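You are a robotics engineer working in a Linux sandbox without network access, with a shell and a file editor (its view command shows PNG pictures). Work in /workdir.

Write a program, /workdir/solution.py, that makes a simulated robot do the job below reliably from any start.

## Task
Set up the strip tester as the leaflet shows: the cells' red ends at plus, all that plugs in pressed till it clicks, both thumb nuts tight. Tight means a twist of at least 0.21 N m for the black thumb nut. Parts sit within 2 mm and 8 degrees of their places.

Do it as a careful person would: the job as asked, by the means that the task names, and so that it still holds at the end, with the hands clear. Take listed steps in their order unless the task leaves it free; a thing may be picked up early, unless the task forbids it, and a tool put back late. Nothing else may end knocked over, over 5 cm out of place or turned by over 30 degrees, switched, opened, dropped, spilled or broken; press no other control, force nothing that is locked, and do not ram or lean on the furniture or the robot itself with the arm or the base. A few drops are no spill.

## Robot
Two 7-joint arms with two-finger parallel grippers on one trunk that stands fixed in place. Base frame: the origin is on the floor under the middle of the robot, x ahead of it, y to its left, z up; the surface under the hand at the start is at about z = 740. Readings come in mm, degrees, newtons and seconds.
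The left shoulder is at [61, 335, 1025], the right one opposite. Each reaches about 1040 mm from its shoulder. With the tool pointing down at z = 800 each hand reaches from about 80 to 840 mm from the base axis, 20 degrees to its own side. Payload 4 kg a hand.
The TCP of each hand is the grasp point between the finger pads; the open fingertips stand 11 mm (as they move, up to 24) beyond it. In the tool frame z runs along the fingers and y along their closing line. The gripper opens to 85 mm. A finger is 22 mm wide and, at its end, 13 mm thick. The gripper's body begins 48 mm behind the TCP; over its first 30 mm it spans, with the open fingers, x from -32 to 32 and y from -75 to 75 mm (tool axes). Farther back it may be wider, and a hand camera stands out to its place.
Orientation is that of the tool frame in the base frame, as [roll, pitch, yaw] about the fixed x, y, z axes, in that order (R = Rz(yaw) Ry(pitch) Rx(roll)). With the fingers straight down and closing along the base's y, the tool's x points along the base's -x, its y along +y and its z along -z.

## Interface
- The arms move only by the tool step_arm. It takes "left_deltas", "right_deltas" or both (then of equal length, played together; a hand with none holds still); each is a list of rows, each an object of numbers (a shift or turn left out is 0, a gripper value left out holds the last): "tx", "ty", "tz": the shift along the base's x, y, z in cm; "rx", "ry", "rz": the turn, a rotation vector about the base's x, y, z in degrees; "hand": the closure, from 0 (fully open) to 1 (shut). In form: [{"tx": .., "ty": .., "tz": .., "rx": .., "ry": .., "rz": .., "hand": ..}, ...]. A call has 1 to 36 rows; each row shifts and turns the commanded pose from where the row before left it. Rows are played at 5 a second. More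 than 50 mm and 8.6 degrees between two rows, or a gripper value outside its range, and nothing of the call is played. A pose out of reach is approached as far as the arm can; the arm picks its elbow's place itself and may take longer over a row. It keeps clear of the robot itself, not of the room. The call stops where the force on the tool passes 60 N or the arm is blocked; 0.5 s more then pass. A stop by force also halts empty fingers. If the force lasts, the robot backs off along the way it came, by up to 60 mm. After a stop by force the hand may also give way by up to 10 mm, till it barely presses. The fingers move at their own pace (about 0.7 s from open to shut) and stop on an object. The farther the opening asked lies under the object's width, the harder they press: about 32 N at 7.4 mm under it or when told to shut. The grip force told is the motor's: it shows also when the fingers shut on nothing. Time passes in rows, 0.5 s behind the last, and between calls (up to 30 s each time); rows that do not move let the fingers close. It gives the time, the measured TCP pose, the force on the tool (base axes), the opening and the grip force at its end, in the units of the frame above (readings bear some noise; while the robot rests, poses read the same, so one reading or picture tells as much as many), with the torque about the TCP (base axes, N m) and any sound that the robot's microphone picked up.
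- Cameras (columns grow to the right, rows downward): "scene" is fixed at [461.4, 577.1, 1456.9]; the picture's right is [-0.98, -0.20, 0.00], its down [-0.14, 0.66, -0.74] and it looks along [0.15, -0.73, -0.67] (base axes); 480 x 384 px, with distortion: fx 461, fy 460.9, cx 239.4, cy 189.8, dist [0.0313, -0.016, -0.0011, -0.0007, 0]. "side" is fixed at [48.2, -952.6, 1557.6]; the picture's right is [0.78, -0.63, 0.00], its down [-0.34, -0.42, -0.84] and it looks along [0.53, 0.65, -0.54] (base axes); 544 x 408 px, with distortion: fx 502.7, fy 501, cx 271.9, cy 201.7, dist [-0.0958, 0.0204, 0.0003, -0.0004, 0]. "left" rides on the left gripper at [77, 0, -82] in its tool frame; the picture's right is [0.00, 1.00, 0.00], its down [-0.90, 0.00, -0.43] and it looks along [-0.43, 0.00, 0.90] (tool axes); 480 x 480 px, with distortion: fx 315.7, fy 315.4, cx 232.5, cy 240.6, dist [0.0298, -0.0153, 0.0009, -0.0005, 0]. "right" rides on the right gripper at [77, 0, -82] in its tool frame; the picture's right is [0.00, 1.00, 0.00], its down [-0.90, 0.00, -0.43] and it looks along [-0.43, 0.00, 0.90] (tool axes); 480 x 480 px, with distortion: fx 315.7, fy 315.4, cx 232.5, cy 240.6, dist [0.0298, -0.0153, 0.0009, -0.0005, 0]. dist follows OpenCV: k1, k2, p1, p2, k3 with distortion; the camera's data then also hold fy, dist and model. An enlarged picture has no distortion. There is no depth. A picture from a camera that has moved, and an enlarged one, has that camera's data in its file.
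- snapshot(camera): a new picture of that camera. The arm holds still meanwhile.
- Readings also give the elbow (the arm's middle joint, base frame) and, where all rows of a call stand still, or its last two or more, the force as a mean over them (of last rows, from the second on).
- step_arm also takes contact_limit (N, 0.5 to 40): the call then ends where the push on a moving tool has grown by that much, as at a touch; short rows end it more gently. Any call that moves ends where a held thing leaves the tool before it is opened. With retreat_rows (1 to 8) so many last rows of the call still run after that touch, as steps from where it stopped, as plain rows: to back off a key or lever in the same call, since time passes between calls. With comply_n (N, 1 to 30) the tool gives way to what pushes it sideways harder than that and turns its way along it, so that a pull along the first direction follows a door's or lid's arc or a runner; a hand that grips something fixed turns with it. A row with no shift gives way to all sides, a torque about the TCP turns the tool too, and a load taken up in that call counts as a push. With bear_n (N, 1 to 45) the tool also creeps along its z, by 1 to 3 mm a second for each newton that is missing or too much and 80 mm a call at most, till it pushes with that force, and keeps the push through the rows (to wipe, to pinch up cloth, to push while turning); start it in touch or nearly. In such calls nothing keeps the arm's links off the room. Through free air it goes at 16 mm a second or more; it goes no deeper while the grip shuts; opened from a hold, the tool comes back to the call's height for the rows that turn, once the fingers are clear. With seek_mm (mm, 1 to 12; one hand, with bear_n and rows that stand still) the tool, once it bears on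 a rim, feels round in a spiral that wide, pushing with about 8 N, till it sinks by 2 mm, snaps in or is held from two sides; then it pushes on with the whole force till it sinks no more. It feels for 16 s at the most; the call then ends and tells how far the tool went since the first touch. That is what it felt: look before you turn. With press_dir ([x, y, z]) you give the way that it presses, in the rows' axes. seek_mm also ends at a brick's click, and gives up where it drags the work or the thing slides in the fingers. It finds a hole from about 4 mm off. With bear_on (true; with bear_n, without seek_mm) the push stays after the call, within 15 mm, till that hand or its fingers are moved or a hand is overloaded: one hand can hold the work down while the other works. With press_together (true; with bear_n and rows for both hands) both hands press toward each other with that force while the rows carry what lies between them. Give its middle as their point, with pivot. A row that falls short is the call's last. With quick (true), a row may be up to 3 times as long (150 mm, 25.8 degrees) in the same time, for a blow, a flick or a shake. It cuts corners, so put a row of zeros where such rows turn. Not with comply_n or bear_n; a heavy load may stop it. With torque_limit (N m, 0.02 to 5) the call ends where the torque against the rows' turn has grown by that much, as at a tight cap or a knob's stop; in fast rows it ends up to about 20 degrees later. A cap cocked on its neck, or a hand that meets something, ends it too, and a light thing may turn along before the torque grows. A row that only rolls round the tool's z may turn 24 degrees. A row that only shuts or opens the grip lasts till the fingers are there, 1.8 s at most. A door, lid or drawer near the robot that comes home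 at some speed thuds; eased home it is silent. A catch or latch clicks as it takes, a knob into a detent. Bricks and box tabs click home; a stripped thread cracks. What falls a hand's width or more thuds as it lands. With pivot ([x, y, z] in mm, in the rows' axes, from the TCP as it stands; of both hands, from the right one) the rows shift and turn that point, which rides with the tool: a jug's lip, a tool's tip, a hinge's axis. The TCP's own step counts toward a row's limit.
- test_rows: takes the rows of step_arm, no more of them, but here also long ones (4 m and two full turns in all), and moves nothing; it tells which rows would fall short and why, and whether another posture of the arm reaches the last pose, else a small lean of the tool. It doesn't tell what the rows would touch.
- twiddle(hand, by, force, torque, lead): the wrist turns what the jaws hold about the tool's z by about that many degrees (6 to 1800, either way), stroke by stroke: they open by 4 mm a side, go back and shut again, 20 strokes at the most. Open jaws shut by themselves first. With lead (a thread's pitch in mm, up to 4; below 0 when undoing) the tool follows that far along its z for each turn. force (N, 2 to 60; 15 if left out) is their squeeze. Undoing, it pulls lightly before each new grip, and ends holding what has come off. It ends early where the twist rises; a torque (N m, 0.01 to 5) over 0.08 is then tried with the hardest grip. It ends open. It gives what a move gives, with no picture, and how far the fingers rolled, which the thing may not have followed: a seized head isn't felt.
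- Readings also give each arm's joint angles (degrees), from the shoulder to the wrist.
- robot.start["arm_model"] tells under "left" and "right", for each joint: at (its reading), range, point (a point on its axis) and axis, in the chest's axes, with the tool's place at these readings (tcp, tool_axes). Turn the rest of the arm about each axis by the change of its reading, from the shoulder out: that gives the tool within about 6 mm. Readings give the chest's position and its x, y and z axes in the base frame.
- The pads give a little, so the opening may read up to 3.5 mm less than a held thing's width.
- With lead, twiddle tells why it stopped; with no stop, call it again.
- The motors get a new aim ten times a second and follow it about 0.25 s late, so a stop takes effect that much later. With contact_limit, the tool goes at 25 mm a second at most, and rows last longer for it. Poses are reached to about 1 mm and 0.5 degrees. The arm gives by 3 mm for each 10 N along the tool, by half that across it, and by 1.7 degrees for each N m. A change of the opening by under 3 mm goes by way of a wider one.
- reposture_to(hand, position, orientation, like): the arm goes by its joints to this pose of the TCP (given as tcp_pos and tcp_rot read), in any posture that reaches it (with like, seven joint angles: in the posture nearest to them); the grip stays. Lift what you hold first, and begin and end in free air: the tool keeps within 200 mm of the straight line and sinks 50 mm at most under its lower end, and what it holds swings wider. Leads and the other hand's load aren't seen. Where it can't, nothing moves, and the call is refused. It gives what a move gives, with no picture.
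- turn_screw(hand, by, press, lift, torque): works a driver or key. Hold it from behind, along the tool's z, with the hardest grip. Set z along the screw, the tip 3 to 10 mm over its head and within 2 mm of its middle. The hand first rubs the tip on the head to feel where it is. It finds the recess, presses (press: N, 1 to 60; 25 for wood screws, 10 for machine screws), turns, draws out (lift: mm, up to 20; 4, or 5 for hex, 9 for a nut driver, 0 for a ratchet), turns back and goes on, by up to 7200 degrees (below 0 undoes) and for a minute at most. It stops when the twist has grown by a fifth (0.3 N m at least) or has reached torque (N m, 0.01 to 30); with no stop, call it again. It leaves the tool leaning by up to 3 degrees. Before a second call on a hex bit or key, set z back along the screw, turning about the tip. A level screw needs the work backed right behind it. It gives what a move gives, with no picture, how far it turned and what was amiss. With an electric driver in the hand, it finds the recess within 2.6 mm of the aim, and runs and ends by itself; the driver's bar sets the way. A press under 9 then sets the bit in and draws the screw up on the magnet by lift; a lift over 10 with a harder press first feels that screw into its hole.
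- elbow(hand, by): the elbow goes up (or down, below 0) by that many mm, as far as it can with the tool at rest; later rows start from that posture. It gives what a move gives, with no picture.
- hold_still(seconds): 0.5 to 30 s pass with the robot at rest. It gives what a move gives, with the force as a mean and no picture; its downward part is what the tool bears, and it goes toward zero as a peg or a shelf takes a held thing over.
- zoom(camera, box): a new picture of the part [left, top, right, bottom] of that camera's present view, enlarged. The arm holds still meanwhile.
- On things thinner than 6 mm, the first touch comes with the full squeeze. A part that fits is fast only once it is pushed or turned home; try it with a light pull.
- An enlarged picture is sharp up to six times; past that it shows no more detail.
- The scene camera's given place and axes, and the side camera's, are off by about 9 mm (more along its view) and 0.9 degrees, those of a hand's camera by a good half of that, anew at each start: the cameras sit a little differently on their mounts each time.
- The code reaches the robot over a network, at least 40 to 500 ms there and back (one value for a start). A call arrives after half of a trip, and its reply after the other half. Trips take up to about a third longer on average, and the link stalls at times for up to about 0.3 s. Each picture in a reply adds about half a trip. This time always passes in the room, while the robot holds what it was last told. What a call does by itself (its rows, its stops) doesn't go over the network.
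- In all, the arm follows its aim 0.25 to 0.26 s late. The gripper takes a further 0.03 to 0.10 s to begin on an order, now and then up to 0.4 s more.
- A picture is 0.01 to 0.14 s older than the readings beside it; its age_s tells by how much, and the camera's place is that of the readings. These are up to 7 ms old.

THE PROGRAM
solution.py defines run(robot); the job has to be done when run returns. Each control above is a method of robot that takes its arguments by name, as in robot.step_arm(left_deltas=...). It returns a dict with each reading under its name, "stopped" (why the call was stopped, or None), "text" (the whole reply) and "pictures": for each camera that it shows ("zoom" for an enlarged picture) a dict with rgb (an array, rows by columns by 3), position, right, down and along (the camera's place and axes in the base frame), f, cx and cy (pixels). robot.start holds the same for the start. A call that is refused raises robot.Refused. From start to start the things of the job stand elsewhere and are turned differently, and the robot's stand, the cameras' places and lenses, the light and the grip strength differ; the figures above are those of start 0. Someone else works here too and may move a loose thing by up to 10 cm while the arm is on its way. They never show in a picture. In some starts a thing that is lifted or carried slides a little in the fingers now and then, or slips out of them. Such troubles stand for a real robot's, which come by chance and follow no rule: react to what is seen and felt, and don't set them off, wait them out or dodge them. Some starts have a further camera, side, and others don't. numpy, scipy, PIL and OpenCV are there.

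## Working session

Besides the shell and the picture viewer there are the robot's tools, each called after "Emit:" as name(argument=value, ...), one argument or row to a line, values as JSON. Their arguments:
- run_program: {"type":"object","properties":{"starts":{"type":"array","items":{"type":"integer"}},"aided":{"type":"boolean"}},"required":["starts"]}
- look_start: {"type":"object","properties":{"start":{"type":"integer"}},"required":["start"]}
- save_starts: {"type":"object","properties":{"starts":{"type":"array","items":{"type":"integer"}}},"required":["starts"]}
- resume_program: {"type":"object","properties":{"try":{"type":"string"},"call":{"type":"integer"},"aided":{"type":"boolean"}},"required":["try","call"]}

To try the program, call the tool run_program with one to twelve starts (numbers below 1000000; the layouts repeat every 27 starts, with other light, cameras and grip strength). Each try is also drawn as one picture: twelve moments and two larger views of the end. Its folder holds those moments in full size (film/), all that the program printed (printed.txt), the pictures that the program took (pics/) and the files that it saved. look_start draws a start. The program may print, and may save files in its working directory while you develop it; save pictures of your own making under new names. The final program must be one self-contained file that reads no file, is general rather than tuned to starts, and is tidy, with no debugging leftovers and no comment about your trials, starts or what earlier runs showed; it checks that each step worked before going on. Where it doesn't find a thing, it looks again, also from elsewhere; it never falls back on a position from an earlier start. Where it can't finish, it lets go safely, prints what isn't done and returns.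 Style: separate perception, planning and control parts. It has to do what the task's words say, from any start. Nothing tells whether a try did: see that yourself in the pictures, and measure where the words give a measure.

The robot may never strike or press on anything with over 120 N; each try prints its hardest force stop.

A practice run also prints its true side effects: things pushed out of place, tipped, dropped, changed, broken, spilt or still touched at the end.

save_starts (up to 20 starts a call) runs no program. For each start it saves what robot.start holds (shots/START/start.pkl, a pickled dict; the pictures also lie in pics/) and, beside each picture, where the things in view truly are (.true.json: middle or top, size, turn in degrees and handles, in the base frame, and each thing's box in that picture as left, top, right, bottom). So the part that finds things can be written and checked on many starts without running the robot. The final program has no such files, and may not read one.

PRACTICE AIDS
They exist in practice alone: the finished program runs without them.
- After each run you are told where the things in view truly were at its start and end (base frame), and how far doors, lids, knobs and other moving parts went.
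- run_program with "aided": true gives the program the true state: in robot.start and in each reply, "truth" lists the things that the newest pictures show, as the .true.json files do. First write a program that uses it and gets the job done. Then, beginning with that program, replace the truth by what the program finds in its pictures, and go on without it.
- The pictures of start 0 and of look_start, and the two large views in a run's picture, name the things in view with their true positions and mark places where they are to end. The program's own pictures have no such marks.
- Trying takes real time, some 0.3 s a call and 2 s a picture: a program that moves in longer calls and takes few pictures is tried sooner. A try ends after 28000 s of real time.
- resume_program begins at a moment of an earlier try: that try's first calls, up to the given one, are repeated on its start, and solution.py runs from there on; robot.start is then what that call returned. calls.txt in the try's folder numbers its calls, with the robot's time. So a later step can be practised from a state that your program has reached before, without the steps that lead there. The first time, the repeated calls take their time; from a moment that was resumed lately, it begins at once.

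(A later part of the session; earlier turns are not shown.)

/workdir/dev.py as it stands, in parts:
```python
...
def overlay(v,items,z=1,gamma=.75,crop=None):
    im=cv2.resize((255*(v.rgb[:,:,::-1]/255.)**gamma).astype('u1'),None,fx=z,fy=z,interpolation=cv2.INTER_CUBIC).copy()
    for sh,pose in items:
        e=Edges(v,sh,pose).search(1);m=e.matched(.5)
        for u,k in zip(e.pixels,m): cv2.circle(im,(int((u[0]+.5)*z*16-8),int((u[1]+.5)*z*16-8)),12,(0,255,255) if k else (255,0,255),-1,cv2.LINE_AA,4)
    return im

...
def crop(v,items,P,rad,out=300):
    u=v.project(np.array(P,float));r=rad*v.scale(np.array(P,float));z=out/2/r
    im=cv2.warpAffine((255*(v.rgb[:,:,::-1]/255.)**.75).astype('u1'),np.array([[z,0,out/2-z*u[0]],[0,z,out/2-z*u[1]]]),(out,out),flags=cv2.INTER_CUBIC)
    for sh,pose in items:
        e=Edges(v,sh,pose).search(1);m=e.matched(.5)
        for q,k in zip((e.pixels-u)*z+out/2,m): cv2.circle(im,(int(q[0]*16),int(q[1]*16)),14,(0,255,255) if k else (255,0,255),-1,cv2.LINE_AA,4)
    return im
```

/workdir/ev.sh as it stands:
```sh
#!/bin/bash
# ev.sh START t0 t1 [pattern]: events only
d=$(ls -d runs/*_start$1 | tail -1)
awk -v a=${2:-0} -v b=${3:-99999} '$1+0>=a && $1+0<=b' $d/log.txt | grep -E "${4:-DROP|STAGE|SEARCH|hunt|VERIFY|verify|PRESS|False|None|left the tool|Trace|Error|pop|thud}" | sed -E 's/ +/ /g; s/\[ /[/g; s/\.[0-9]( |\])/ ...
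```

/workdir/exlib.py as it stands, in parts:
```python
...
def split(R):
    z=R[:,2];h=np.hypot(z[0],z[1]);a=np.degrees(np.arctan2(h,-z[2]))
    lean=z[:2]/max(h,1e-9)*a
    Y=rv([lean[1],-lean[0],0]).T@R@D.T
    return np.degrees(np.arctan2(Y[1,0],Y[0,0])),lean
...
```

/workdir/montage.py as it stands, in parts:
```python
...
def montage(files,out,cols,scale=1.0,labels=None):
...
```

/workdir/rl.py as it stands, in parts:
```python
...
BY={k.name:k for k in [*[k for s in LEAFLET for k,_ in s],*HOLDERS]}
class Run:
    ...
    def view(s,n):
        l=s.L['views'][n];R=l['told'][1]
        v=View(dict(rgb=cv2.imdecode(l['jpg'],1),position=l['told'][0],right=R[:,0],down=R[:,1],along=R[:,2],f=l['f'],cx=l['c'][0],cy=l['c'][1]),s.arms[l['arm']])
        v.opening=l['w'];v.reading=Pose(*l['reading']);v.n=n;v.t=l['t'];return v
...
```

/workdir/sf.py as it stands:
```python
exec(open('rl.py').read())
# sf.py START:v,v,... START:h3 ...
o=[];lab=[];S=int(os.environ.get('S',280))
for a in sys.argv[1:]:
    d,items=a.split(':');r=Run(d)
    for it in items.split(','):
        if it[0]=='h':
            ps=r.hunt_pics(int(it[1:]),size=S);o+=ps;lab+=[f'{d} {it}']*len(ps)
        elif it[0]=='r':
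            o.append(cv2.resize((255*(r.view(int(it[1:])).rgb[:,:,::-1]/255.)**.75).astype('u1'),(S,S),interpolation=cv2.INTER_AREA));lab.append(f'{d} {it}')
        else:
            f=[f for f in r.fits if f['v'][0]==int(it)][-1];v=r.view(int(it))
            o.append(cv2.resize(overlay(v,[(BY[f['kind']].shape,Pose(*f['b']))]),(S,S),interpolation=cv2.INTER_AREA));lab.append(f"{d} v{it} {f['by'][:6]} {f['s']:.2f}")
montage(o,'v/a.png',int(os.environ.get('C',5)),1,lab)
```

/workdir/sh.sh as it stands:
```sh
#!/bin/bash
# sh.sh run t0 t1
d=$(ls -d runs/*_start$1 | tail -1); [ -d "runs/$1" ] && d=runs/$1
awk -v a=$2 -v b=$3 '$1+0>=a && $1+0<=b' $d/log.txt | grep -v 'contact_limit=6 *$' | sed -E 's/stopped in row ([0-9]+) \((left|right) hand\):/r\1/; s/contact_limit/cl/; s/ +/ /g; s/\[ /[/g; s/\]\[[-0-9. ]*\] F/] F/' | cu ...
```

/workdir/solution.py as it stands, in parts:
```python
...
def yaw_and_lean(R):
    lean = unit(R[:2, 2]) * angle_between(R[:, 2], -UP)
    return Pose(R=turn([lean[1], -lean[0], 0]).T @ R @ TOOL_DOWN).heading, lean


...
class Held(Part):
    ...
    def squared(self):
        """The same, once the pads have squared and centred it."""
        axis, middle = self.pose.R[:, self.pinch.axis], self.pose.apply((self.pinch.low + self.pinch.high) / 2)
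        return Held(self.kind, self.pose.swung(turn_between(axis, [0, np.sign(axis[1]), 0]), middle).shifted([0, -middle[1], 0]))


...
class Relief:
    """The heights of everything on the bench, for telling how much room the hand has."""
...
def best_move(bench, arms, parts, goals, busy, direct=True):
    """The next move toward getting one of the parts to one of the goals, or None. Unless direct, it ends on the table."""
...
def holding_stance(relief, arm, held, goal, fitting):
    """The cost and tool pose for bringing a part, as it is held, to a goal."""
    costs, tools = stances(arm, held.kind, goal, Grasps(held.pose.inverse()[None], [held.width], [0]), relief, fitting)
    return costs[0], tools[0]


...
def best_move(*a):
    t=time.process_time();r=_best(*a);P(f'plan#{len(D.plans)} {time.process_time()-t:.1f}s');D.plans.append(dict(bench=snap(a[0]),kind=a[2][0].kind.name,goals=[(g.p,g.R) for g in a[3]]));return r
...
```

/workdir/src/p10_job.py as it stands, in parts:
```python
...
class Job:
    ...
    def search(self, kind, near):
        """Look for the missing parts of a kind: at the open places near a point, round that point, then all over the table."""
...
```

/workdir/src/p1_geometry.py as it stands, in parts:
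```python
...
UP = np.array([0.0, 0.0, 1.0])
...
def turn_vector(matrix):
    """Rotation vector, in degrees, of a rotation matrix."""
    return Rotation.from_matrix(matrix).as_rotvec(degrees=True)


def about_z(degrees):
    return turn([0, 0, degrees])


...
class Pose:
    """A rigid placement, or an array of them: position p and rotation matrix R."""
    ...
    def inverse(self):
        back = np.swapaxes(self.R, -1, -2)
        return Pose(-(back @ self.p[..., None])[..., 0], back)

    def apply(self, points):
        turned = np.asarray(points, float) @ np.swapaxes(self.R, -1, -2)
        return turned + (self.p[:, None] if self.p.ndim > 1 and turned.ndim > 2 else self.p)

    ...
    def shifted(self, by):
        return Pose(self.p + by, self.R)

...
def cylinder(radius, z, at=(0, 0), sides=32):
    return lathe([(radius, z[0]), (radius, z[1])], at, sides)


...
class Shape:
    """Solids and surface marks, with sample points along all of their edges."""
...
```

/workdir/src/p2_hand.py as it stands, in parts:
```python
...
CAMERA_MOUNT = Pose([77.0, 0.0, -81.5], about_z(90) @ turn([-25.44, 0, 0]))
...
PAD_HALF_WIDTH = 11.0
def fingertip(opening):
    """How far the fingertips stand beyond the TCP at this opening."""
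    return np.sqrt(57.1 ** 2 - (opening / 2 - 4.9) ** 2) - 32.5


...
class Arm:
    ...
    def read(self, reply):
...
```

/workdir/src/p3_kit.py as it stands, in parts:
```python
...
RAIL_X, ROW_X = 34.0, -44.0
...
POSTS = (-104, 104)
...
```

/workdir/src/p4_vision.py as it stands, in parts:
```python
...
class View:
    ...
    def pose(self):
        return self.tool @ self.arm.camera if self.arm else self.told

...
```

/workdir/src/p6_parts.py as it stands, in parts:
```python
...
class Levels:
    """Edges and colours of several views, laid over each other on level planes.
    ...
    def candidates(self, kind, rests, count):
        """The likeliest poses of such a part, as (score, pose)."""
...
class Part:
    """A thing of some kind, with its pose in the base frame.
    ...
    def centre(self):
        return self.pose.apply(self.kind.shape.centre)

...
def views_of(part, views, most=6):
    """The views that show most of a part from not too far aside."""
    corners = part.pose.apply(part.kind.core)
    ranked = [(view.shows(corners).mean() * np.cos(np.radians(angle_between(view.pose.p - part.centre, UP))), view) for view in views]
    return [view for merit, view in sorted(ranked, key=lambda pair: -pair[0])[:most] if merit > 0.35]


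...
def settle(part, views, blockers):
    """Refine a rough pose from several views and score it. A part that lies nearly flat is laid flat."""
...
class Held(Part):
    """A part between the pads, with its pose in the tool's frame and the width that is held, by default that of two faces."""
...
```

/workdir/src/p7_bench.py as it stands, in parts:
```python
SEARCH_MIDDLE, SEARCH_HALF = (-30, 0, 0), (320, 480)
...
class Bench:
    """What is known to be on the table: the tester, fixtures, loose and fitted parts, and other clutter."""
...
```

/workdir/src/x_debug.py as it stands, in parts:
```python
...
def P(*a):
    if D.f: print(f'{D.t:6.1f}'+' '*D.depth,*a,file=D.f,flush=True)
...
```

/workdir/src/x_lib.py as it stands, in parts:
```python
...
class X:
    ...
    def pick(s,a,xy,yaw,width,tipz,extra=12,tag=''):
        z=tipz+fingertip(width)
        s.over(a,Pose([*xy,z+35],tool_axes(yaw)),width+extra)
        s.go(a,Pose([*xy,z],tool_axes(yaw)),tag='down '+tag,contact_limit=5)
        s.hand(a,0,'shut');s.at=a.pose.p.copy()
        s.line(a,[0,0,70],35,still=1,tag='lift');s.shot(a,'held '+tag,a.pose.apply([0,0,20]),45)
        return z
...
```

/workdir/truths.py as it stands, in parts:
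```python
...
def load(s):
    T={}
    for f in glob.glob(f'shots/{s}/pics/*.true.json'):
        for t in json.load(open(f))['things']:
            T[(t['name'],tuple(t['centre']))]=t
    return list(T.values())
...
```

```bash
cd /workdir && cat t_mem.py truths.py | head -50; cat src/p4_vision.py | head -90
```

```text
exec(open('rl.py').read())
import resource,tracemalloc,time
def mark(s):
    c,p=tracemalloc.get_traced_memory();print(f'{s:14} now {c>>20} peak {p>>20} rss {rss()} maxrss {resource.getrusage(0).ru_maxrss>>10} t {time.process_time():.1f}',flush=True);tracemalloc.reset_peak()
mark('start')
r=Run(sys.argv[1]);V=[r.view(n) for n in range(18)];r.L["views"]=r.L["views"][:50];mark('views');print({v.rgb.shape for v in V})
rows=[V[0:3],V[4:7],V[9:12],V[13:16]];close=[V[3],V[12]];scouts=[V[7:9],V[16:18]]
views=[v for row in rows for v in row];tester=r.b.tester.pose
calibrate(views+close,tester);mark('calibrate')
bench=Bench(tester)
bench.add_loose(find_parts(views, tester.apply(SEARCH_MIDDLE), SEARCH_HALF, bench.missing, bench.fixed));mark('parts')
print(np.round(sorted(p.score for p in bench.loose),2))
bench.fixtures = find_parts(views, tester.apply([-170, 0, 0]), (110, 290), dict.fromkeys(HOLDERS, 1), bench.fixed + bench.loose);mark('holders')
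bench.map_clutter(np.vstack([stereo_points(a, b) for row in rows + scouts for a, b in zip(row, row[1:])]));mark('clutter')
del V,views,rows,close,scouts
A=list(r.arms.values())
for n in [0,6,8,11,14]:
    p=r.L['plans'][n];b=r.bench(p['bench']);k=BY[p['kind']]
    m=best_move(b,A,[q for q in b.loose if q.kind is k],[Pose(*g) for g in p['goals']],None);mark('plan '+k.name[-8:])
for n in range(min(3,len(r.L['hunts']))):
    r.hunt(n);mark('hunt '+r.L['hunts'][n]['kind'][-8:])
import json,glob,numpy as np
def load(s):
    T={}
    for f in glob.glob(f'shots/{s}/pics/*.true.json'):
        for t in json.load(open(f))['things']:
            T[(t['name'],tuple(t['centre']))]=t
    return list(T.values())
if __name__=='__main__':
    A={}
    for s in range(27):
        L=load(s)
        print(s,len(L),end='; ')
        for t in L: A.setdefault(t['name'],[]).append((s,t))
    print()
    for n,L in A.items():
        C=np.array([t['centre'] for s,t in L])
        print(n,len(L),C.min(0),C.max(0),set(tuple(t['size']) for s,t in L),set(k for s,t in L for k in t))
        print('   tilts',[(s,t['tilt'],t['centre'][2]) for s,t in L if t['tilt']>0])
    for n in ['sample strip','clear press plate']:
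        for s,t in A[n]: print(s,t['centre'],t['yaw'],t['tilt'],t['foot_top_z'])
# ======================================================================================
# Perception: pictures and the fitting of shapes to them
# ======================================================================================

class View:
    """One picture, with the camera that took it. arm is the arm that carries the camera."""

    def __init__(self, picture, arm=None):
        self.rgb = picture["rgb"]
        axes = np.array([picture["right"], picture["down"], picture["along"]], float).T
        self.told = Pose(picture["position"], Rotation.from_matrix(axes).as_matrix())
        self.focal = np.array([picture["f"], picture.get("fy", picture["f"])], float)
        self.centre = np.array([picture["cx"], picture["cy"]], float)
        self.radial = picture.get("dist", (0.0, 0.0))[:2]
        self.size = np.array(self.rgb.shape[1::-1])
        self.arm = arm
        self.told_tool = self.told @ CAMERA_MOUNT.inverse()
        self.reading = arm.pose if arm else None
        self.opening = arm.opening if arm else None
        self.cache = {}

    @property
    def tool(self):
        return self.told_tool.shifted(-self.arm.camera_offset)

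    @property
    def pose(self):
        return self.tool @ self.arm.camera if self.arm else self.told

    def project(self, points):
        q = self.pose.local(points)
        flat = q[..., :2] / np.maximum(q[..., 2:], 1e-3)
        square = np.minimum((flat ** 2).sum(-1, keepdims=True), 1.5)
        return flat * (1 + self.radial[0] * square + self.radial[1] * square ** 2) * self.focal + self.centre

    def ray(self, pixels):
        flat = (np.asarray(pixels, float) - self.centre) / self.focal
        return np.concatenate([flat, np.ones_like(flat[..., :1])], -1) @ self.pose.R.T

    def on_level(self, pixels, z):
        ray = self.ray(pixels)
        return self.pose.p + ray * (z - self.pose.p[2]) / np.minimum(ray[..., 2:], -1e-6)

    def scale(self, points):
        """Pixels per millimetre at these points."""
        return self.focal[0] / np.maximum(self.pose.local(points)[..., 2], 1.0)

    def sample(self, image, pixels, interpolation=cv2.INTER_LINEAR):
        grid = np.clip(pixels, -9, 9999).astype(np.float32)
        if grid.ndim == 2:
            return cv2.remap(image, grid[None], None, interpolation)[0] if len(grid) else image[0, :0]
        return cv2.remap(image, grid, None, interpolation)

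    def remember(self, key, make):
        if key not in self.cache:
            self.cache[key] = make()
        return self.cache[key]

    @property
    def clear(self):
        """Mask of the pixels that the camera's own fingers leave free."""
        def make():
            mask = np.ones(self.rgb.shape[:2], np.uint8)
            for spans in finger_boxes(self.opening) if self.arm else ():
                corners = list(itertools.product(*[(max(low - 0.4, -75), high + 0.4) for low, high in spans]))
                pixels = np.clip(self.project(self.tool.apply(corners)), -3e4, 3e4)
                cv2.fillConvexPoly(mask, cv2.convexHull(pixels.astype(np.int32)), 0)
            mask[:2] = mask[-2:] = mask[:, :2] = mask[:, -2:] = 0
            return mask
        return self.remember("clear", make)

    def shows(self, points):
        return self.sample(self.clear, self.project(points), cv2.INTER_NEAREST) > 0

    @property
    def colours(self):
        """The picture, with the colour of the tester's deck as (1, 1, 1)."""
        return self.rgb / self.arm.white

    @property
    def channels(self):
        """Brightness and two colour differences, lightly smoothed, in fortieths of a grey level."""
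        def make():
            r, g, b = np.moveaxis(self.rgb.astype(np.float32), 2, 0)
            return np.int16(40 * cv2.GaussianBlur(np.dstack([(r + g + b) / 3, r - g, (r + g) / 2 - b]), (0, 0), 0.8))
        return self.remember("channels", make)


class Edges:
    """The edges of a shape that should show in a view, and the picture's edges found beside them."""
```

View /workdir/shots/16/pics/000_scene.png

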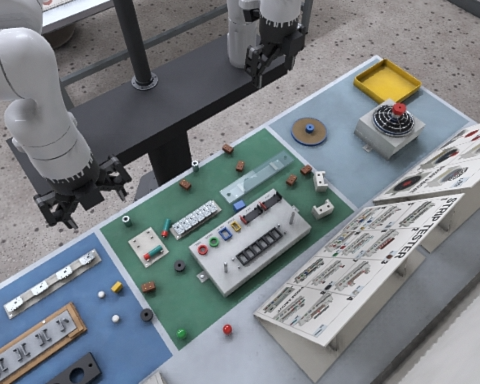

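```bash
cd /workdir && export OMP_NUM_THREADS=1 OPENBLAS_NUM_THREADS=1 && cat > t_rng.py <<'EOF'
import glob,pickle,numpy as np,json
np.set_printoptions(suppress=True,precision=0,linewidth=200)
A=[];seen={}
for d in sorted(glob.glob('runs/0[12]*_start*')):
    try: L=pickle.load(open(d+'/log.pkl','rb'));B=L['plans'][0]['bench']
    except Exception: continue
    s=int(d.split('start')[1]);T=B['T'][0];P=np.array([p[1]-T for p in B['loose']])
    seen[s%27]=(s,T,len(P),P.min(0)[:2],P.max(0)[:2])
for k in sorted(seen): print(k,*seen[k])
EOF
python3 t_rng.py; cat > t_sv.py <<'EOF'
exec(open('rl.py').read())
r=Run(sys.argv[1]);V=[r.view(n) for n in range(18)]
rows=[V[0:3],V[4:7],V[9:12],V[13:16]];views=[v for row in rows for v in row];tester=r.b.tester.pose
bench=Bench(tester);k=BY[sys.argv[2]]
lv=Levels(views,tester.apply(SEARCH_MIDDLE),SEARCH_HALF)
for s,p in lv.candidates(k,[k.upright],14):
    if any(map(Part(k,p).overlaps,bench.fixed)): continue
    q=settle(Part(k,p),views,[bench.tester.placed]);print(f'{s:.2f}',p.p.round(),f'{q.score:.2f}',q.centre.round(),len(views_of(q,views)))
if len(sys.argv)>3:
    p=Part(k,k.upright.shifted([*map(float,sys.argv[3:5]),0]));q=settle(p,views,[]);print(q.score,q.centre,len(views_of(q,views)))
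    montage([crop(v,[q.placed],q.centre,40,230) for v in views_of(q,views)],'v/a.png',6,1)
EOF
python3 t_sv.py 205 "spacer sleeve" 350 -72
```

```text
0 216 [775. -90. 774.] 20 [-246. -321.] [  7. 304.]
1 190 [725. 110. 774.] 20 [-247. -365.] [187. 346.]
2 137 [725. -40. 774.] 20 [-256. -329.] [ 69. 323.]
3 192 [626. -40. 774.] 20 [-263. -360.] [108. 281.]
4 166 [625.  10. 774.] 20 [-253. -293.] [155. 274.]
5 113 [625.  10. 774.] 20 [-279. -326.] [ 89. 278.]
7 142 [625.  60. 774.] 20 [-270. -354.] [131. 326.]
8 197 [675. -40. 774.] 20 [-254. -373.] [111. 291.]
9 198 [625.  60. 774.] 20 [-278. -304.] [108. 301.]
10 199 [725. -40. 774.] 20 [-251. -308.] [ 88. 285.]
11 173 [725. -91. 774.] 20 [-264. -290.] [218. 237.]
12 201 [625. -40. 774.] 20 [-249. -321.] [101. 358.]
14 203 [725. 110. 774.] 20 [-271. -309.] [ 97. 348.]
15 204 [725. 110. 774.] 20 [-266. -315.] [ 56. 385.]
16 205 [625. -90. 774.] 20 [-270. -327.] [157. 265.]
17 206 [725. 110. 774.] 20 [-265. -308.] [ 49. 343.]
18 180 [625. 109. 774.] 20 [-260. -315.] [127. 348.]
19 181 [725. 110. 774.] 20 [-273. -327.] [ 95. 256.]
20 182 [675.  10. 774.] 20 [-248. -314.] [ 91. 305.]
21 183 [726.  10. 774.] 20 [-257. -357.] [133. 340.]
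22 211 [675. -40. 774.] 19 [-251. -309.] [103. 301.]
23 185 [675. -40. 774.] 20 [-268. -285.] [ 79. 309.]
24 186 [575.  60. 774.] 20 [-249. -292.] [192. 313.]
25 187 [675. -40. 774.] 20 [-261. -368.] [ 77. 284.]
26 188 [675.  60. 774.] 20 [-269. -323.] [158. 368.]
0.54 [ 387. -312.  756.] 0.81 [ 386. -312.  757.] 6
0.32 [862. 358. 756.] 0.30 [863. 358. 756.] 4
0.31 [ 780. -111.  756.] 0.31 [ 780. -111.  756.] 5
0.30 [ 783. -153.  756.] 0.32 [ 782. -153.  757.] 6
0.30 [768.  66. 756.] 0.32 [767.  66. 756.] 6
0.29 [771.  82. 756.] 0.26 [771.  83. 757.] 5
0.7547683923705725 [350.27 -71.98 756.5 ] 2
```

```bash
cd /workdir && export OMP_NUM_THREADS=1 OPENBLAS_NUM_THREADS=1 && cat > st_bite.py <<'EOF'
exec(open('rl.py').read())
import re
C=collections.defaultdict(list)
def bite(h):
    p=h.pinch;mid=(p.low+p.high)/2;half=(p.high-p.low)/2;al=np.eye(3)[1-p.axis]
    face=np.array([mid+u*al*(half@al)+v*UP*half[2] for u in np.linspace(-1,1,61) for v in np.linspace(-1,1,15)])
    f=h.pose.apply(face);return np.minimum(fingertip(h.width)-f[:,2],PAD_HALF_WIDTH-abs(f[:,0])).max()
for d in sorted(glob.glob('runs/0[12]*_start*')):
    if int(d[5:8])<18 or not os.path.exists(d+'/log.pkl'): continue
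    r=Run(d);last=None
    for l in open(d+'/log.txt'):
        m=re.search(r'~ inhand (.*) v(\d+) ',l)
        if m: last=int(m[2])
        m=re.search(r'insert -> (\w+)',l)
        if m and last:
            f=[f for f in r.fits if f['v'][0]==last and f['by']=='inhand'][-1];L=r.L['views'][last]
            tool=(Pose(*L['told'])@CAMERA_MOUNT.inverse()).shifted(-r.arms[L['arm']].camera_offset)
            h=Held(BY[f['kind']],tool.inverse()@Pose(*f['b']));C[f['kind']].append((bite(h),m[1]=='True',d[14:]))
for k,v in C.items():
    ok=np.sort([b for b,o,_ in v if o]);print(k[-6:],'ok low',ok[:7],'med %.1f'%np.median(ok),'fail',' '.join(f'{b:.1f}({s})' for b,o,s in v if not o and (s!='216' or b<6)))
EOF
python3 st_bite.py; ./sh.sh 162 880 945 170 | grep -v "park\|PARK" | cut -c1-170 | head -24
```

```text
 block ok low [1.55 2.46 3.32 3.43 4.33 4.6  4.72] med 8.0 fail 6.3(113) 6.3(113) 6.8(162) 6.6(162) 1.5(216) 4.4(216) 5.8(216) 6.0(216) 5.4(216) 5.3(216) 4.0(216)
d stop ok low [ 9.98 10.14 10.59 10.75 10.82 10.85 10.87] med 11.0 fail 11.0(113) 11.0(113) 10.9(135) 10.9(135) 10.9(142)
 strip ok low [2.37 2.72 2.97 3.76 3.85 3.98 4.18] med 5.4 fail 
sleeve ok low [1.1  1.74 2.25 2.32 2.37 2.45 2.45] med 4.6 fail 3.8(142) 2.6(204) 7.3(204)
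 plate ok low [4.91 8.05 8.24 8.24 8.41 8.77 9.01] med 9.7 fail 1.6(142) 6.5(162) 6.2(162) 8.4(162) 8.9(162) 7.5(162) 7.5(162) 8.9(201) 7.8(206) 7.0(206)
mb nut ok low [2.13 2.2  2.31 2.76 2.88 2.92 3.  ] med 5.1 fail 
cell ok low [-0.51 -0.39 -0.24 -0.    0.05  0.1   0.34] med 2.5 fail 0.7(166) 3.1(166)
fuse ok low [5.86 6.03 7.4  7.65 8.65 8.7  9.  ] med 9.4 fail 
relay ok low [ 7.52  8.41 10.84 10.84 10.87 10.87 10.87] med 11.0 fail 7.5(211) 7.5(211)
n lamp ok low [3.65 4.22 4.29 4.41 4.61 4.68 4.69] med 5.3 fail 
d lamp ok low [3.99 3.99 4.25 4.35 4.35 4.46 4.46] med 4.7 fail 
 886.9 . travel R 15 [637.9 -5.6 843.1] y-91 l[-1 40] e [1.7 -1.9 -0.8] 0.3 F [0.0 0.4 -0.2] T [2 1 -1] w65.8/0 sw40 -8,63,-45,70,-0,46,77 
 886.9 ~ sight press plate v78 s0.97 c1.00 [-0.1 0.5 -0.0][-0.0 -0.0 -0.1]
 889.0 . travel R 4 [636.7 35.5 797.0] y-90 l[-1 40] e [1.2 0.1 -0.9] 0.3 F [0.3 -0.5 -0.3] T [-1 2 -1] w65.8/0 sw40 -3,68,-43,68,1,41,76 
 890.7 . slide R 5 [634.8 35.8 771.6] y-90 l[-1 40] e [-0.1 0.4 -1.3] 0.3 F [0.7 0.3 0.6] T [-1 1 1] w65.8/0 sw41 cl=5 
 892.5 . take R 1 [635.1 35.4 772.4] y-90 l[-1 40] e [0.2 -0.1 -0.0] 0.2 F [-1.0 0.4 0.3] T [-4 -1 4] w48.1/31 sw41 
 893.8 . slide R 3 [635.6 36.7 777.9] y-90 l[-1 40] e [0.6 1.2 -0.5] 0.2 F [-1.0 0.6 -0.3] T [-2 2 1] w48.1/30 sw41 cl=12 
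 895.1 . slide R 3 [635.8 36.2 800.2] y-90 l[-1 40] e [0.6 0.2 -0.0] 0.1 F [0.4 -0.5 -1.7] T [0 2 -3] w48.1/31 sw40 
 895.1 take -> <press plate [0.2 -0.3 22.0] t140 h0 s0.97>
 895.1 FIT R <press plate [0.2 -0.3 22.0] t140 h0 s0.97> [809.0 -90.3 807.0]
 898.5 . travel R 10 [806.4 -105.0 870.2] y-92 l[6 40] e [-0.1 -0.2 0.8] 0.2 F [-0.5 0.2 -1.3] T [-2 -1 2] w48.1/30 sw45 -4,78,-42,21,2,75,84 
 898.5 ~ inhand press plate v79 s0.95 [0.9 -0.2 1.0][-0.2 -0.0 -0.0]
 898.5 INSERT R <press plate [1.1 -0.2 23.0] t140 h0 s0.95> [806.7 -106.2 827.6] [809.0 -90.3 807.0]
 901.0 . insert R 16 [807.6 -106.6 851.5] y-92 l[6 41] e [0.9 -0.4 26.9] 0.1 F [0.0 0.1 0.3] T [11 2 0] w48.1/31 sw43 cl=4 STOP:r7 TOUCH
 918.4 . seek R 3 [806.6 -104.3 851.1] y-93 l[7 41] e [-1.0 2.3 -0.4] 0.8 F [-2.2 1.1 7.6] T [-7 0 -14] w48.1/30 sw43 bear_n=10 seek_mm=4 
 920.3 . slide R 20 [806.1 -105.8 851.3] y-92 l[6 41] e [-0.9 -1.8 31.4] 0.5 F [-0.6 -0.7 1.3] T [-4 -1 6] w48.1/30 sw44 cl=7 STOP:r6 TOUCH
 920.3 insert -> False
 921.8 . slide R 4 [807.2 -106.1 869.1] y-92 l[6 41] e [0.5 0.1 -0.5] 0.1 F [-0.3 -0.4 -0.7] T [-2 -2 3] w48.1/31 sw45 
 923.3 . travel R 2 [807.4 -106.3 869.6] y-92 l[6 41] e [1.0 -0.1 0.0] 0.2 F [0.0 -0.6 -1.6] T [-3 1 0] w48.1/31 sw45 -4,78,-42,21,0,76,85 
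 923.3 ~ inhand press plate v80 s0.94 [0.3 -0.2 0.3][-0.2 -0.5 -0.2]
 923.3 INSERT R <press plate [1.4 -0.2 23.3] t139 h0 s0.94> [806.7 -106.8 827.5] [809.0 -90.3 807.0]
 925.9 . insert R 16 [807.4 -106.6 851.3] y-92 l[6 41] e [0.7 0.2 26.8] 0.1 F [-0.4 0.9 0.0] T [5 -2 -1] w48.1/31 sw44 cl=4 STOP:r8 TOUCH
 933.5 . seek R 3 [811.5 -106.8 838.6] y-91 l[5 43] e [4.1 -0.2 -12.7] 2.1 F [0.9 0.0 0.7] T [10 3 -2] w48.1/30 sw45 bear_n=10 seek_mm=4 STOP:r3 it sank and bears again, 
 935.3 . slide R 12 [811.6 -106.8 838.6] y-91 l[5 43] e [0.1 0.0 17.1] 0.0 F [-0.9 0.2 0.2] T [-2 0 1] w48.1/31 sw45 cl=7 STOP:r6 TOUCH
 935.3 insert -> False
```

```bash
cd /workdir && export OMP_NUM_THREADS=1 OPENBLAS_NUM_THREADS=1 && cat > t_p.py <<'EOF'
exec(open('rl.py').read())
r=Run(sys.argv[1]);o=[]
for n in map(int,sys.argv[2:]):
    v=r.view(n);f=[f for f in r.fits if f['v'][0]==n][-1]
    im=overlay(v,[(BY[f['kind']].shape,Pose(*f['b'])),(Shape([cylinder(4,(0,57),(RAIL_X,y),12) for y in POSTS]),r.b.tester.pose)]);print(im.shape,Pose(*f['b']).p,turn_vector(f['b'][1]@about_z(-90)))
    o.append(im)
montage(o,'v/a.png',2,1)
EOF
python3 t_p.py 162 79 80; ./sh.sh 162 935 1090 150 | grep "inhand\|seek\|insert\|INSERT\|hunt" | cut -c1-160
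```

```text
(480, 480, 3) [809.38 -89.66 850.01] [ 0.2  -4.24 -3.81]
(480, 480, 3) [809.28 -90.38 848.93] [-0.11 -4.34 -3.54]
 935.3 insert -> False
 958.0 hunt#3 v81+4 r35 24s <press plate [570.3 -36.6 744.0] t0 h87 s0.98> <press plate [626.3 78.7 739.5] t0 h90 s0.34>
 997.8 ~ inhand press plate v86 s0.99 [0.5 -0.2 0.9][-0.0 -0.3 0.3]
1014.5 hunt#4 v87+4 r35 24s <press plate [631.6 49.4 755.6] t2 h90 s0.79> <press plate [679.5 70.4 764.1] t20 h90 s0.35>
1056.8 ~ inhand press plate v92 s0.93 [0.8 -0.2 1.0][-0.2 -0.1 -0.0]
1056.8 INSERT R <press plate [0.9 -0.2 18.7] t140 h0 s0.93> [807.1 -103.2 824.6] [809.0 -90.3 807.0]
1059.5 . insert R 16 [807.4 -102.9 848.3] y-92 l[6 40] e [0.3 0.3 26.7] 0.2 F [0.7 1.0 0.3] T [-13 4 1] w47.8/30 sw38 cl=4 STOP:r8 TOUCH
1076.8 . seek R 3 [807.4 -104.3 848.3] y-95 l[8 41] e [0.0 -1.4 0.0] 2.6 F [0.9 1.5 6.8] T [19 -2 8] w47.8/30 sw37 bear_n=10 seek_mm=4 
1078.4 insert -> False
1081.5 ~ inhand press plate v93 s0.97 [0.4 -0.2 0.4][-0.1 -0.8 -0.1]
1081.5 INSERT R <press plate [1.3 -0.2 19.1] t139 h-0 s0.97> [807.1 -103.9 824.4] [809.0 -90.3 807.0]
1084.1 . insert R 16 [806.7 -103.9 848.2] y-92 l[6 41] e [-0.4 -0.0 26.8] 0.4 F [0.2 -0.3 0.2] T [8 0 2] w47.8/31 sw37 cl=4 STOP:r8 TOUCH
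```

View /workdir/v/a.png

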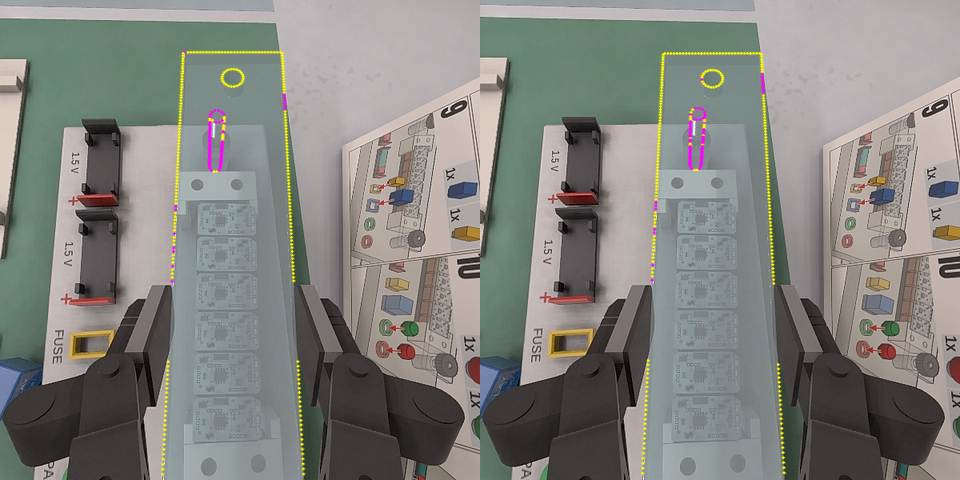

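```bash
cd /workdir && export OMP_NUM_THREADS=1 OPENBLAS_NUM_THREADS=1 && grep -A14 "def eased" runs/020_start162/solution.py | head -16; grep " \. seek" runs/020_start162/log.txt | cut -c1-70 | head -5; cat > t_e.py <<'EOF'
exec(open('rl.py').read())
r=Run('162');A=list(r.arms.values())
for n,p in enumerate(r.L['plans']):
    if p['kind'] in('press plate',):
        b=r.bench(p['bench']);k=BY[p['kind']];G=[Pose(*g) for g in p['goals']]
        m=best_move(b,A,[q for q in b.loose if q.kind is k],G,None)
        h=Held(k,m.pick.inverse()@m.part.pose).squared();c,t=holding_stance(Relief(b,m.part),m.arm,h,m.goal,True)
        print(n,m.cost,m.arm.name,yaw_and_lean(t.R),turn_vector((t@h.pose).R@m.goal.R.T),(t@h.pose).p-m.goal.p);break
EOF
python3 t_e.py
```

```text
    def eased(self, pose, pivot):
        """Tool poses, tipped about a point as far as is needed to bring them within reach, and by how much."""
        tipped = 0.0
        for _ in range(2):
            line = pose.p - self.shoulder
            far = np.linalg.norm(line, axis=-1)
            cosine = (far ** 2 + self.hand ** 2 - (self.LONGEST - 3) ** 2) / (2 * far * self.hand)
            angle = np.maximum(angle_between(pose.R[..., 2], line) - np.degrees(np.arccos(np.clip(cosine, -1, 1))), 0)
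            axis = unit(np.cross(pose.R[..., 2], line))
            pose = pose.swung(Rotation.from_rotvec(axis * angle[..., None], degrees=True).as_matrix(), pivot)
            tipped = tipped + angle
        return pose, tipped

    def drawn_in(self, pose):
        """The pose, moved level toward the shoulder as far as is needed to reach it."""
 216.2   . seek R 3 [807.0 -74.1 809.9] y-91 l[ 4 42] e [ 1.3  0.5 -3.
 270.8   . seek R 3 [806.9 -93.5 811.1] y-89 l[ 3 40] e [ 0.8  0.1 -3.
 288.6   . seek R 3 [807.0 -92.9 810.3] y-88 l[ 3 36] e [ 0.9  0.6 -4.
 353.1   . seek R 3 [ 806.5 -116.3  810.4] y-92 l[ 5 41] e [ 0.2  0.2 
 417.2   . seek R 3 [ 806.4 -133.8  812.0] y89 l[ 4 30] e [ 1.4  0.3 -
18 16.565675423056938 right (np.float64(-88.15628228412113), array([ 6.4 , 30.55])) [ 0.48 -7.04  0.  ] [0. 0. 0.]
```

```bash
cd /workdir && export OMP_NUM_THREADS=1 OPENBLAS_NUM_THREADS=1 && S=250 python3 sf.py 211:99,100,101,107 204:62,69,72,118,135,143 && sed -n 90,184p src/p4_vision.py; ./ev.sh 204 440 1500 "" 150 | head -40
```

```text
    """The edges of a shape that should show in a view, and the picture's edges found beside them."""

    def __init__(self, view, shape, pose, blockers=()):
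        self.view = view
        eye = view.pose.p
        index, rim = shape.visible_edges(pose.local(eye))
        points = pose.apply(shape.points[index])
        keep = view.shows(points)
        for other, place in blockers:
            sight = unit(pose.apply(shape.centre) - eye)
            offset = place.apply(other.centre) - eye
            if np.linalg.norm(np.cross(offset, sight)) < other.radius + shape.radius:
                keep &= ~other.hides(place.local(eye), place.local(points), -0.2)
        index, points = index[keep], points[keep]
        self.rim, self.local = rim[keep], shape.points[index]
        self.pixels, self.scale = view.project(points), view.scale(points)
        self.along = unit(view.project(points + 0.1 * shape.tangents[index] @ pose.R.T) - self.pixels)
        across = self.along[:, ::-1] * [-1, 1]
        outward = view.project(points + 0.1 * (shape.one + shape.other)[index] @ pose.R.T) - self.pixels
        self.across = across * np.where((across * outward).sum(1) < 0, -1, 1)[:, None]
        self.offset = np.zeros(len(index))
        self.found = np.zeros(len(index), bool)

    def search(self, reach):
        """Find the picture's edge within reach (mm) of each sample."""
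        if not len(self.local):
            return self
        width = max(reach * self.scale.mean(), 1.2)
        stride = max(width / 14, 1.0)
        steps = np.arange(-int(width / stride) - 3, int(width / stride) + 4) * stride
        line = self.pixels[:, None] + self.across[:, None] * steps[:, None]
        profile = np.mean([self.view.sample(self.view.channels, line + k * self.along[:, None]) for k in (-1.5, 0, 1.5)], 0) / 40
        strength = np.linalg.norm(profile[:, 2:] - profile[:, :-2], axis=2) / (profile[..., 0].mean(1, keepdims=True) + 40)
        free = self.view.sample(self.view.clear, line, cv2.INTER_NEAREST)
        strength = strength * free[:, 2:] * free[:, :-2]
        middle, places = strength[:, 1:-1], steps[2:-2]
        peaks = (middle >= strength[:, 2:]) & (middle > strength[:, :-2]) & (middle > 0.025)
        merit = peaks * np.sqrt(np.maximum(middle, 0)) * np.exp(-0.5 * (places / (0.7 * width)) ** 2)
        best, rows = merit.argmax(1), np.arange(len(merit))
        before, at, after = (strength[rows, best + k] for k in range(3))
        fraction = 0.5 * (before - after) / np.minimum(before - 2 * at + after, -1e-9)
        self.offset = places[best] + stride * np.clip(fraction, -0.5, 0.5)
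        self.found = merit.max(1) > 0
        return self

    def planes(self):
        """The found samples, and normals (camera axes) of the planes of sight through their edges."""
        across = self.across[self.found]
        hit = self.pixels[self.found] + across * self.offset[self.found, None]
        depth = -(across * (hit - self.view.centre)).sum(1)
        return self.local[self.found], unit(np.c_[across * self.view.focal, depth])

    def matched(self, tolerance):
        return self.found & (np.abs(self.offset) < np.maximum(tolerance * self.scale, 0.9))


def fit_pose(shape, pose, views, spread, reaches, axes=np.eye(3), blockers=()):
    """Move a shape until its edges lie on those of the pictures.

    spread holds how far the pose may be off: three shifts (mm) and three turns (degrees) along axes.
    """
    spread = np.asarray(spread, float) + 1e-4
    basis = np.kron(np.eye(2), axes)
    moved = np.zeros(6)
    for reach in reaches:
        points, normals, eyes = [np.zeros((0, 3))], [np.zeros((0, 3))], [np.zeros((0, 3))]
        for view in views:
            local, normal = Edges(view, shape, pose, blockers).search(reach).planes()
            points.append(local)
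            normals.append(normal @ view.pose.R.T)
            eyes.append(np.tile(view.pose.p, (len(local), 1)))
        points, normals, eyes = map(np.vstack, (points, normals, eyes))
        if len(points) < 8:
            break
        for _ in range(4):
            world = pose.apply(points)
            error = ((world - eyes) * normals).sum(1)
            slope = np.c_[normals, np.radians(np.cross(world - pose.p, normals))] @ basis
            weight = 1 / (1 + (error / (0.35 * reach)) ** 2) ** 2 / (0.3 + 0.4 * reach) ** 2
            step = -np.linalg.solve(slope.T @ (slope * weight[:, None]) + np.diag(spread ** -2),
                                    slope.T @ (weight * error) + moved * spread ** -2)
            moved += step
            pose = pose.nudged(basis @ step)
    return pose


def edge_support(shape, pose, views, blockers=(), tolerance=0.5):
    """Share of a shape's edges that the pictures bear out, and the number of samples tested."""
    hits = count = 0.0
    for view in views:
        edges = Edges(view, shape, pose, blockers).search(2 * tolerance)
        weight = np.where(edges.rim, 1.0, 0.6)
        hits += weight[edges.matched(tolerance)].sum()
        count += weight.sum()
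    return hits / max(count, 1.0), count
 454 hunt#1 v52+4 r35 17s <sleeve [663 299 756] t0 h-61 s0.70>
 491 hunt#2 v57+4 r12 10s <sleeve [511 14 756] t0 h-6 s0.82>
 491 take -> None
 527 insert -> False
 556 hunt#3 v64+4 r35 16s <sleeve [510 224 756] t0 h-70 s0.77>
 632 insert -> False
 661 hunt#4 v74+4 r35 19s <sleeve [659 298 756] t0 h-143 s0.84> <sleeve [695 263 748] t93 h-92 s0.32>
 742 VERIFY <plate [759 110 811] t0 h90 s1.00>
 754 ~ verify plate v84 s0.80 c1.00 [-0 -0 -1][0 1 0]
 754 verify -> True
 803 hunt#5 v90+4 r35 10s <nut [660 304 747] t180 h40 s0.92>
 828 SEARCH nut [659 304 747]
 840 hunt#6 v95+4 r160 16s <nut [732 358 749] t174 h-97 s0.86>
 867 hunt#7 v99+4 r12 9s <nut [731 358 747] t180 h-78 s0.86>
 867 take -> None
1020 VERIFY <nut [759 214 822] t0 h0 s1.00>
1033 ~ verify nut v107 s0.81 c1.00 [0 -1 -0][0 0 -0]
1033 verify -> True
1077 hunt#8 v113+4 r35 10s <nut [515 124 747] t0 h-137 s0.92>
1116 VERIFY <nut [759 6 830] t0 h0 s1.00>
1125 ~ verify nut v120 s0.84 c1.00 [-1 -0 0][0 -1 0]
1125 verify -> True
1287 VERIFY <nut [759 6 822] t0 h0 s1.00>
1300 ~ verify nut v125 s0.72 c1.00 [-0 -1 0][1 -1 0]
1300 verify -> True
1318 hunt#9 v130+4 r12 9s <cell [599 -104 750] t3 h-90 s0.78>
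1318 take -> None
1359 TAKE <move 9 L <cell [574 -49 747] t0 h-6 s0.44> pick [566 -48 770] y174 l[0 0] w14 to [515 110 747] STAGE>
1385 hunt#10 v138+4 r12 8s <cell [573 -50 748] t59 h-5 s0.79>
1385 take -> None
1424 VERIFY <cell [681 215 784] t0 h-90 s1.00>
1435 ~ verify cell v145 s0.92 c0.98 [-0 -1 0][-1 -0 -0]
1435 verify -> True
```

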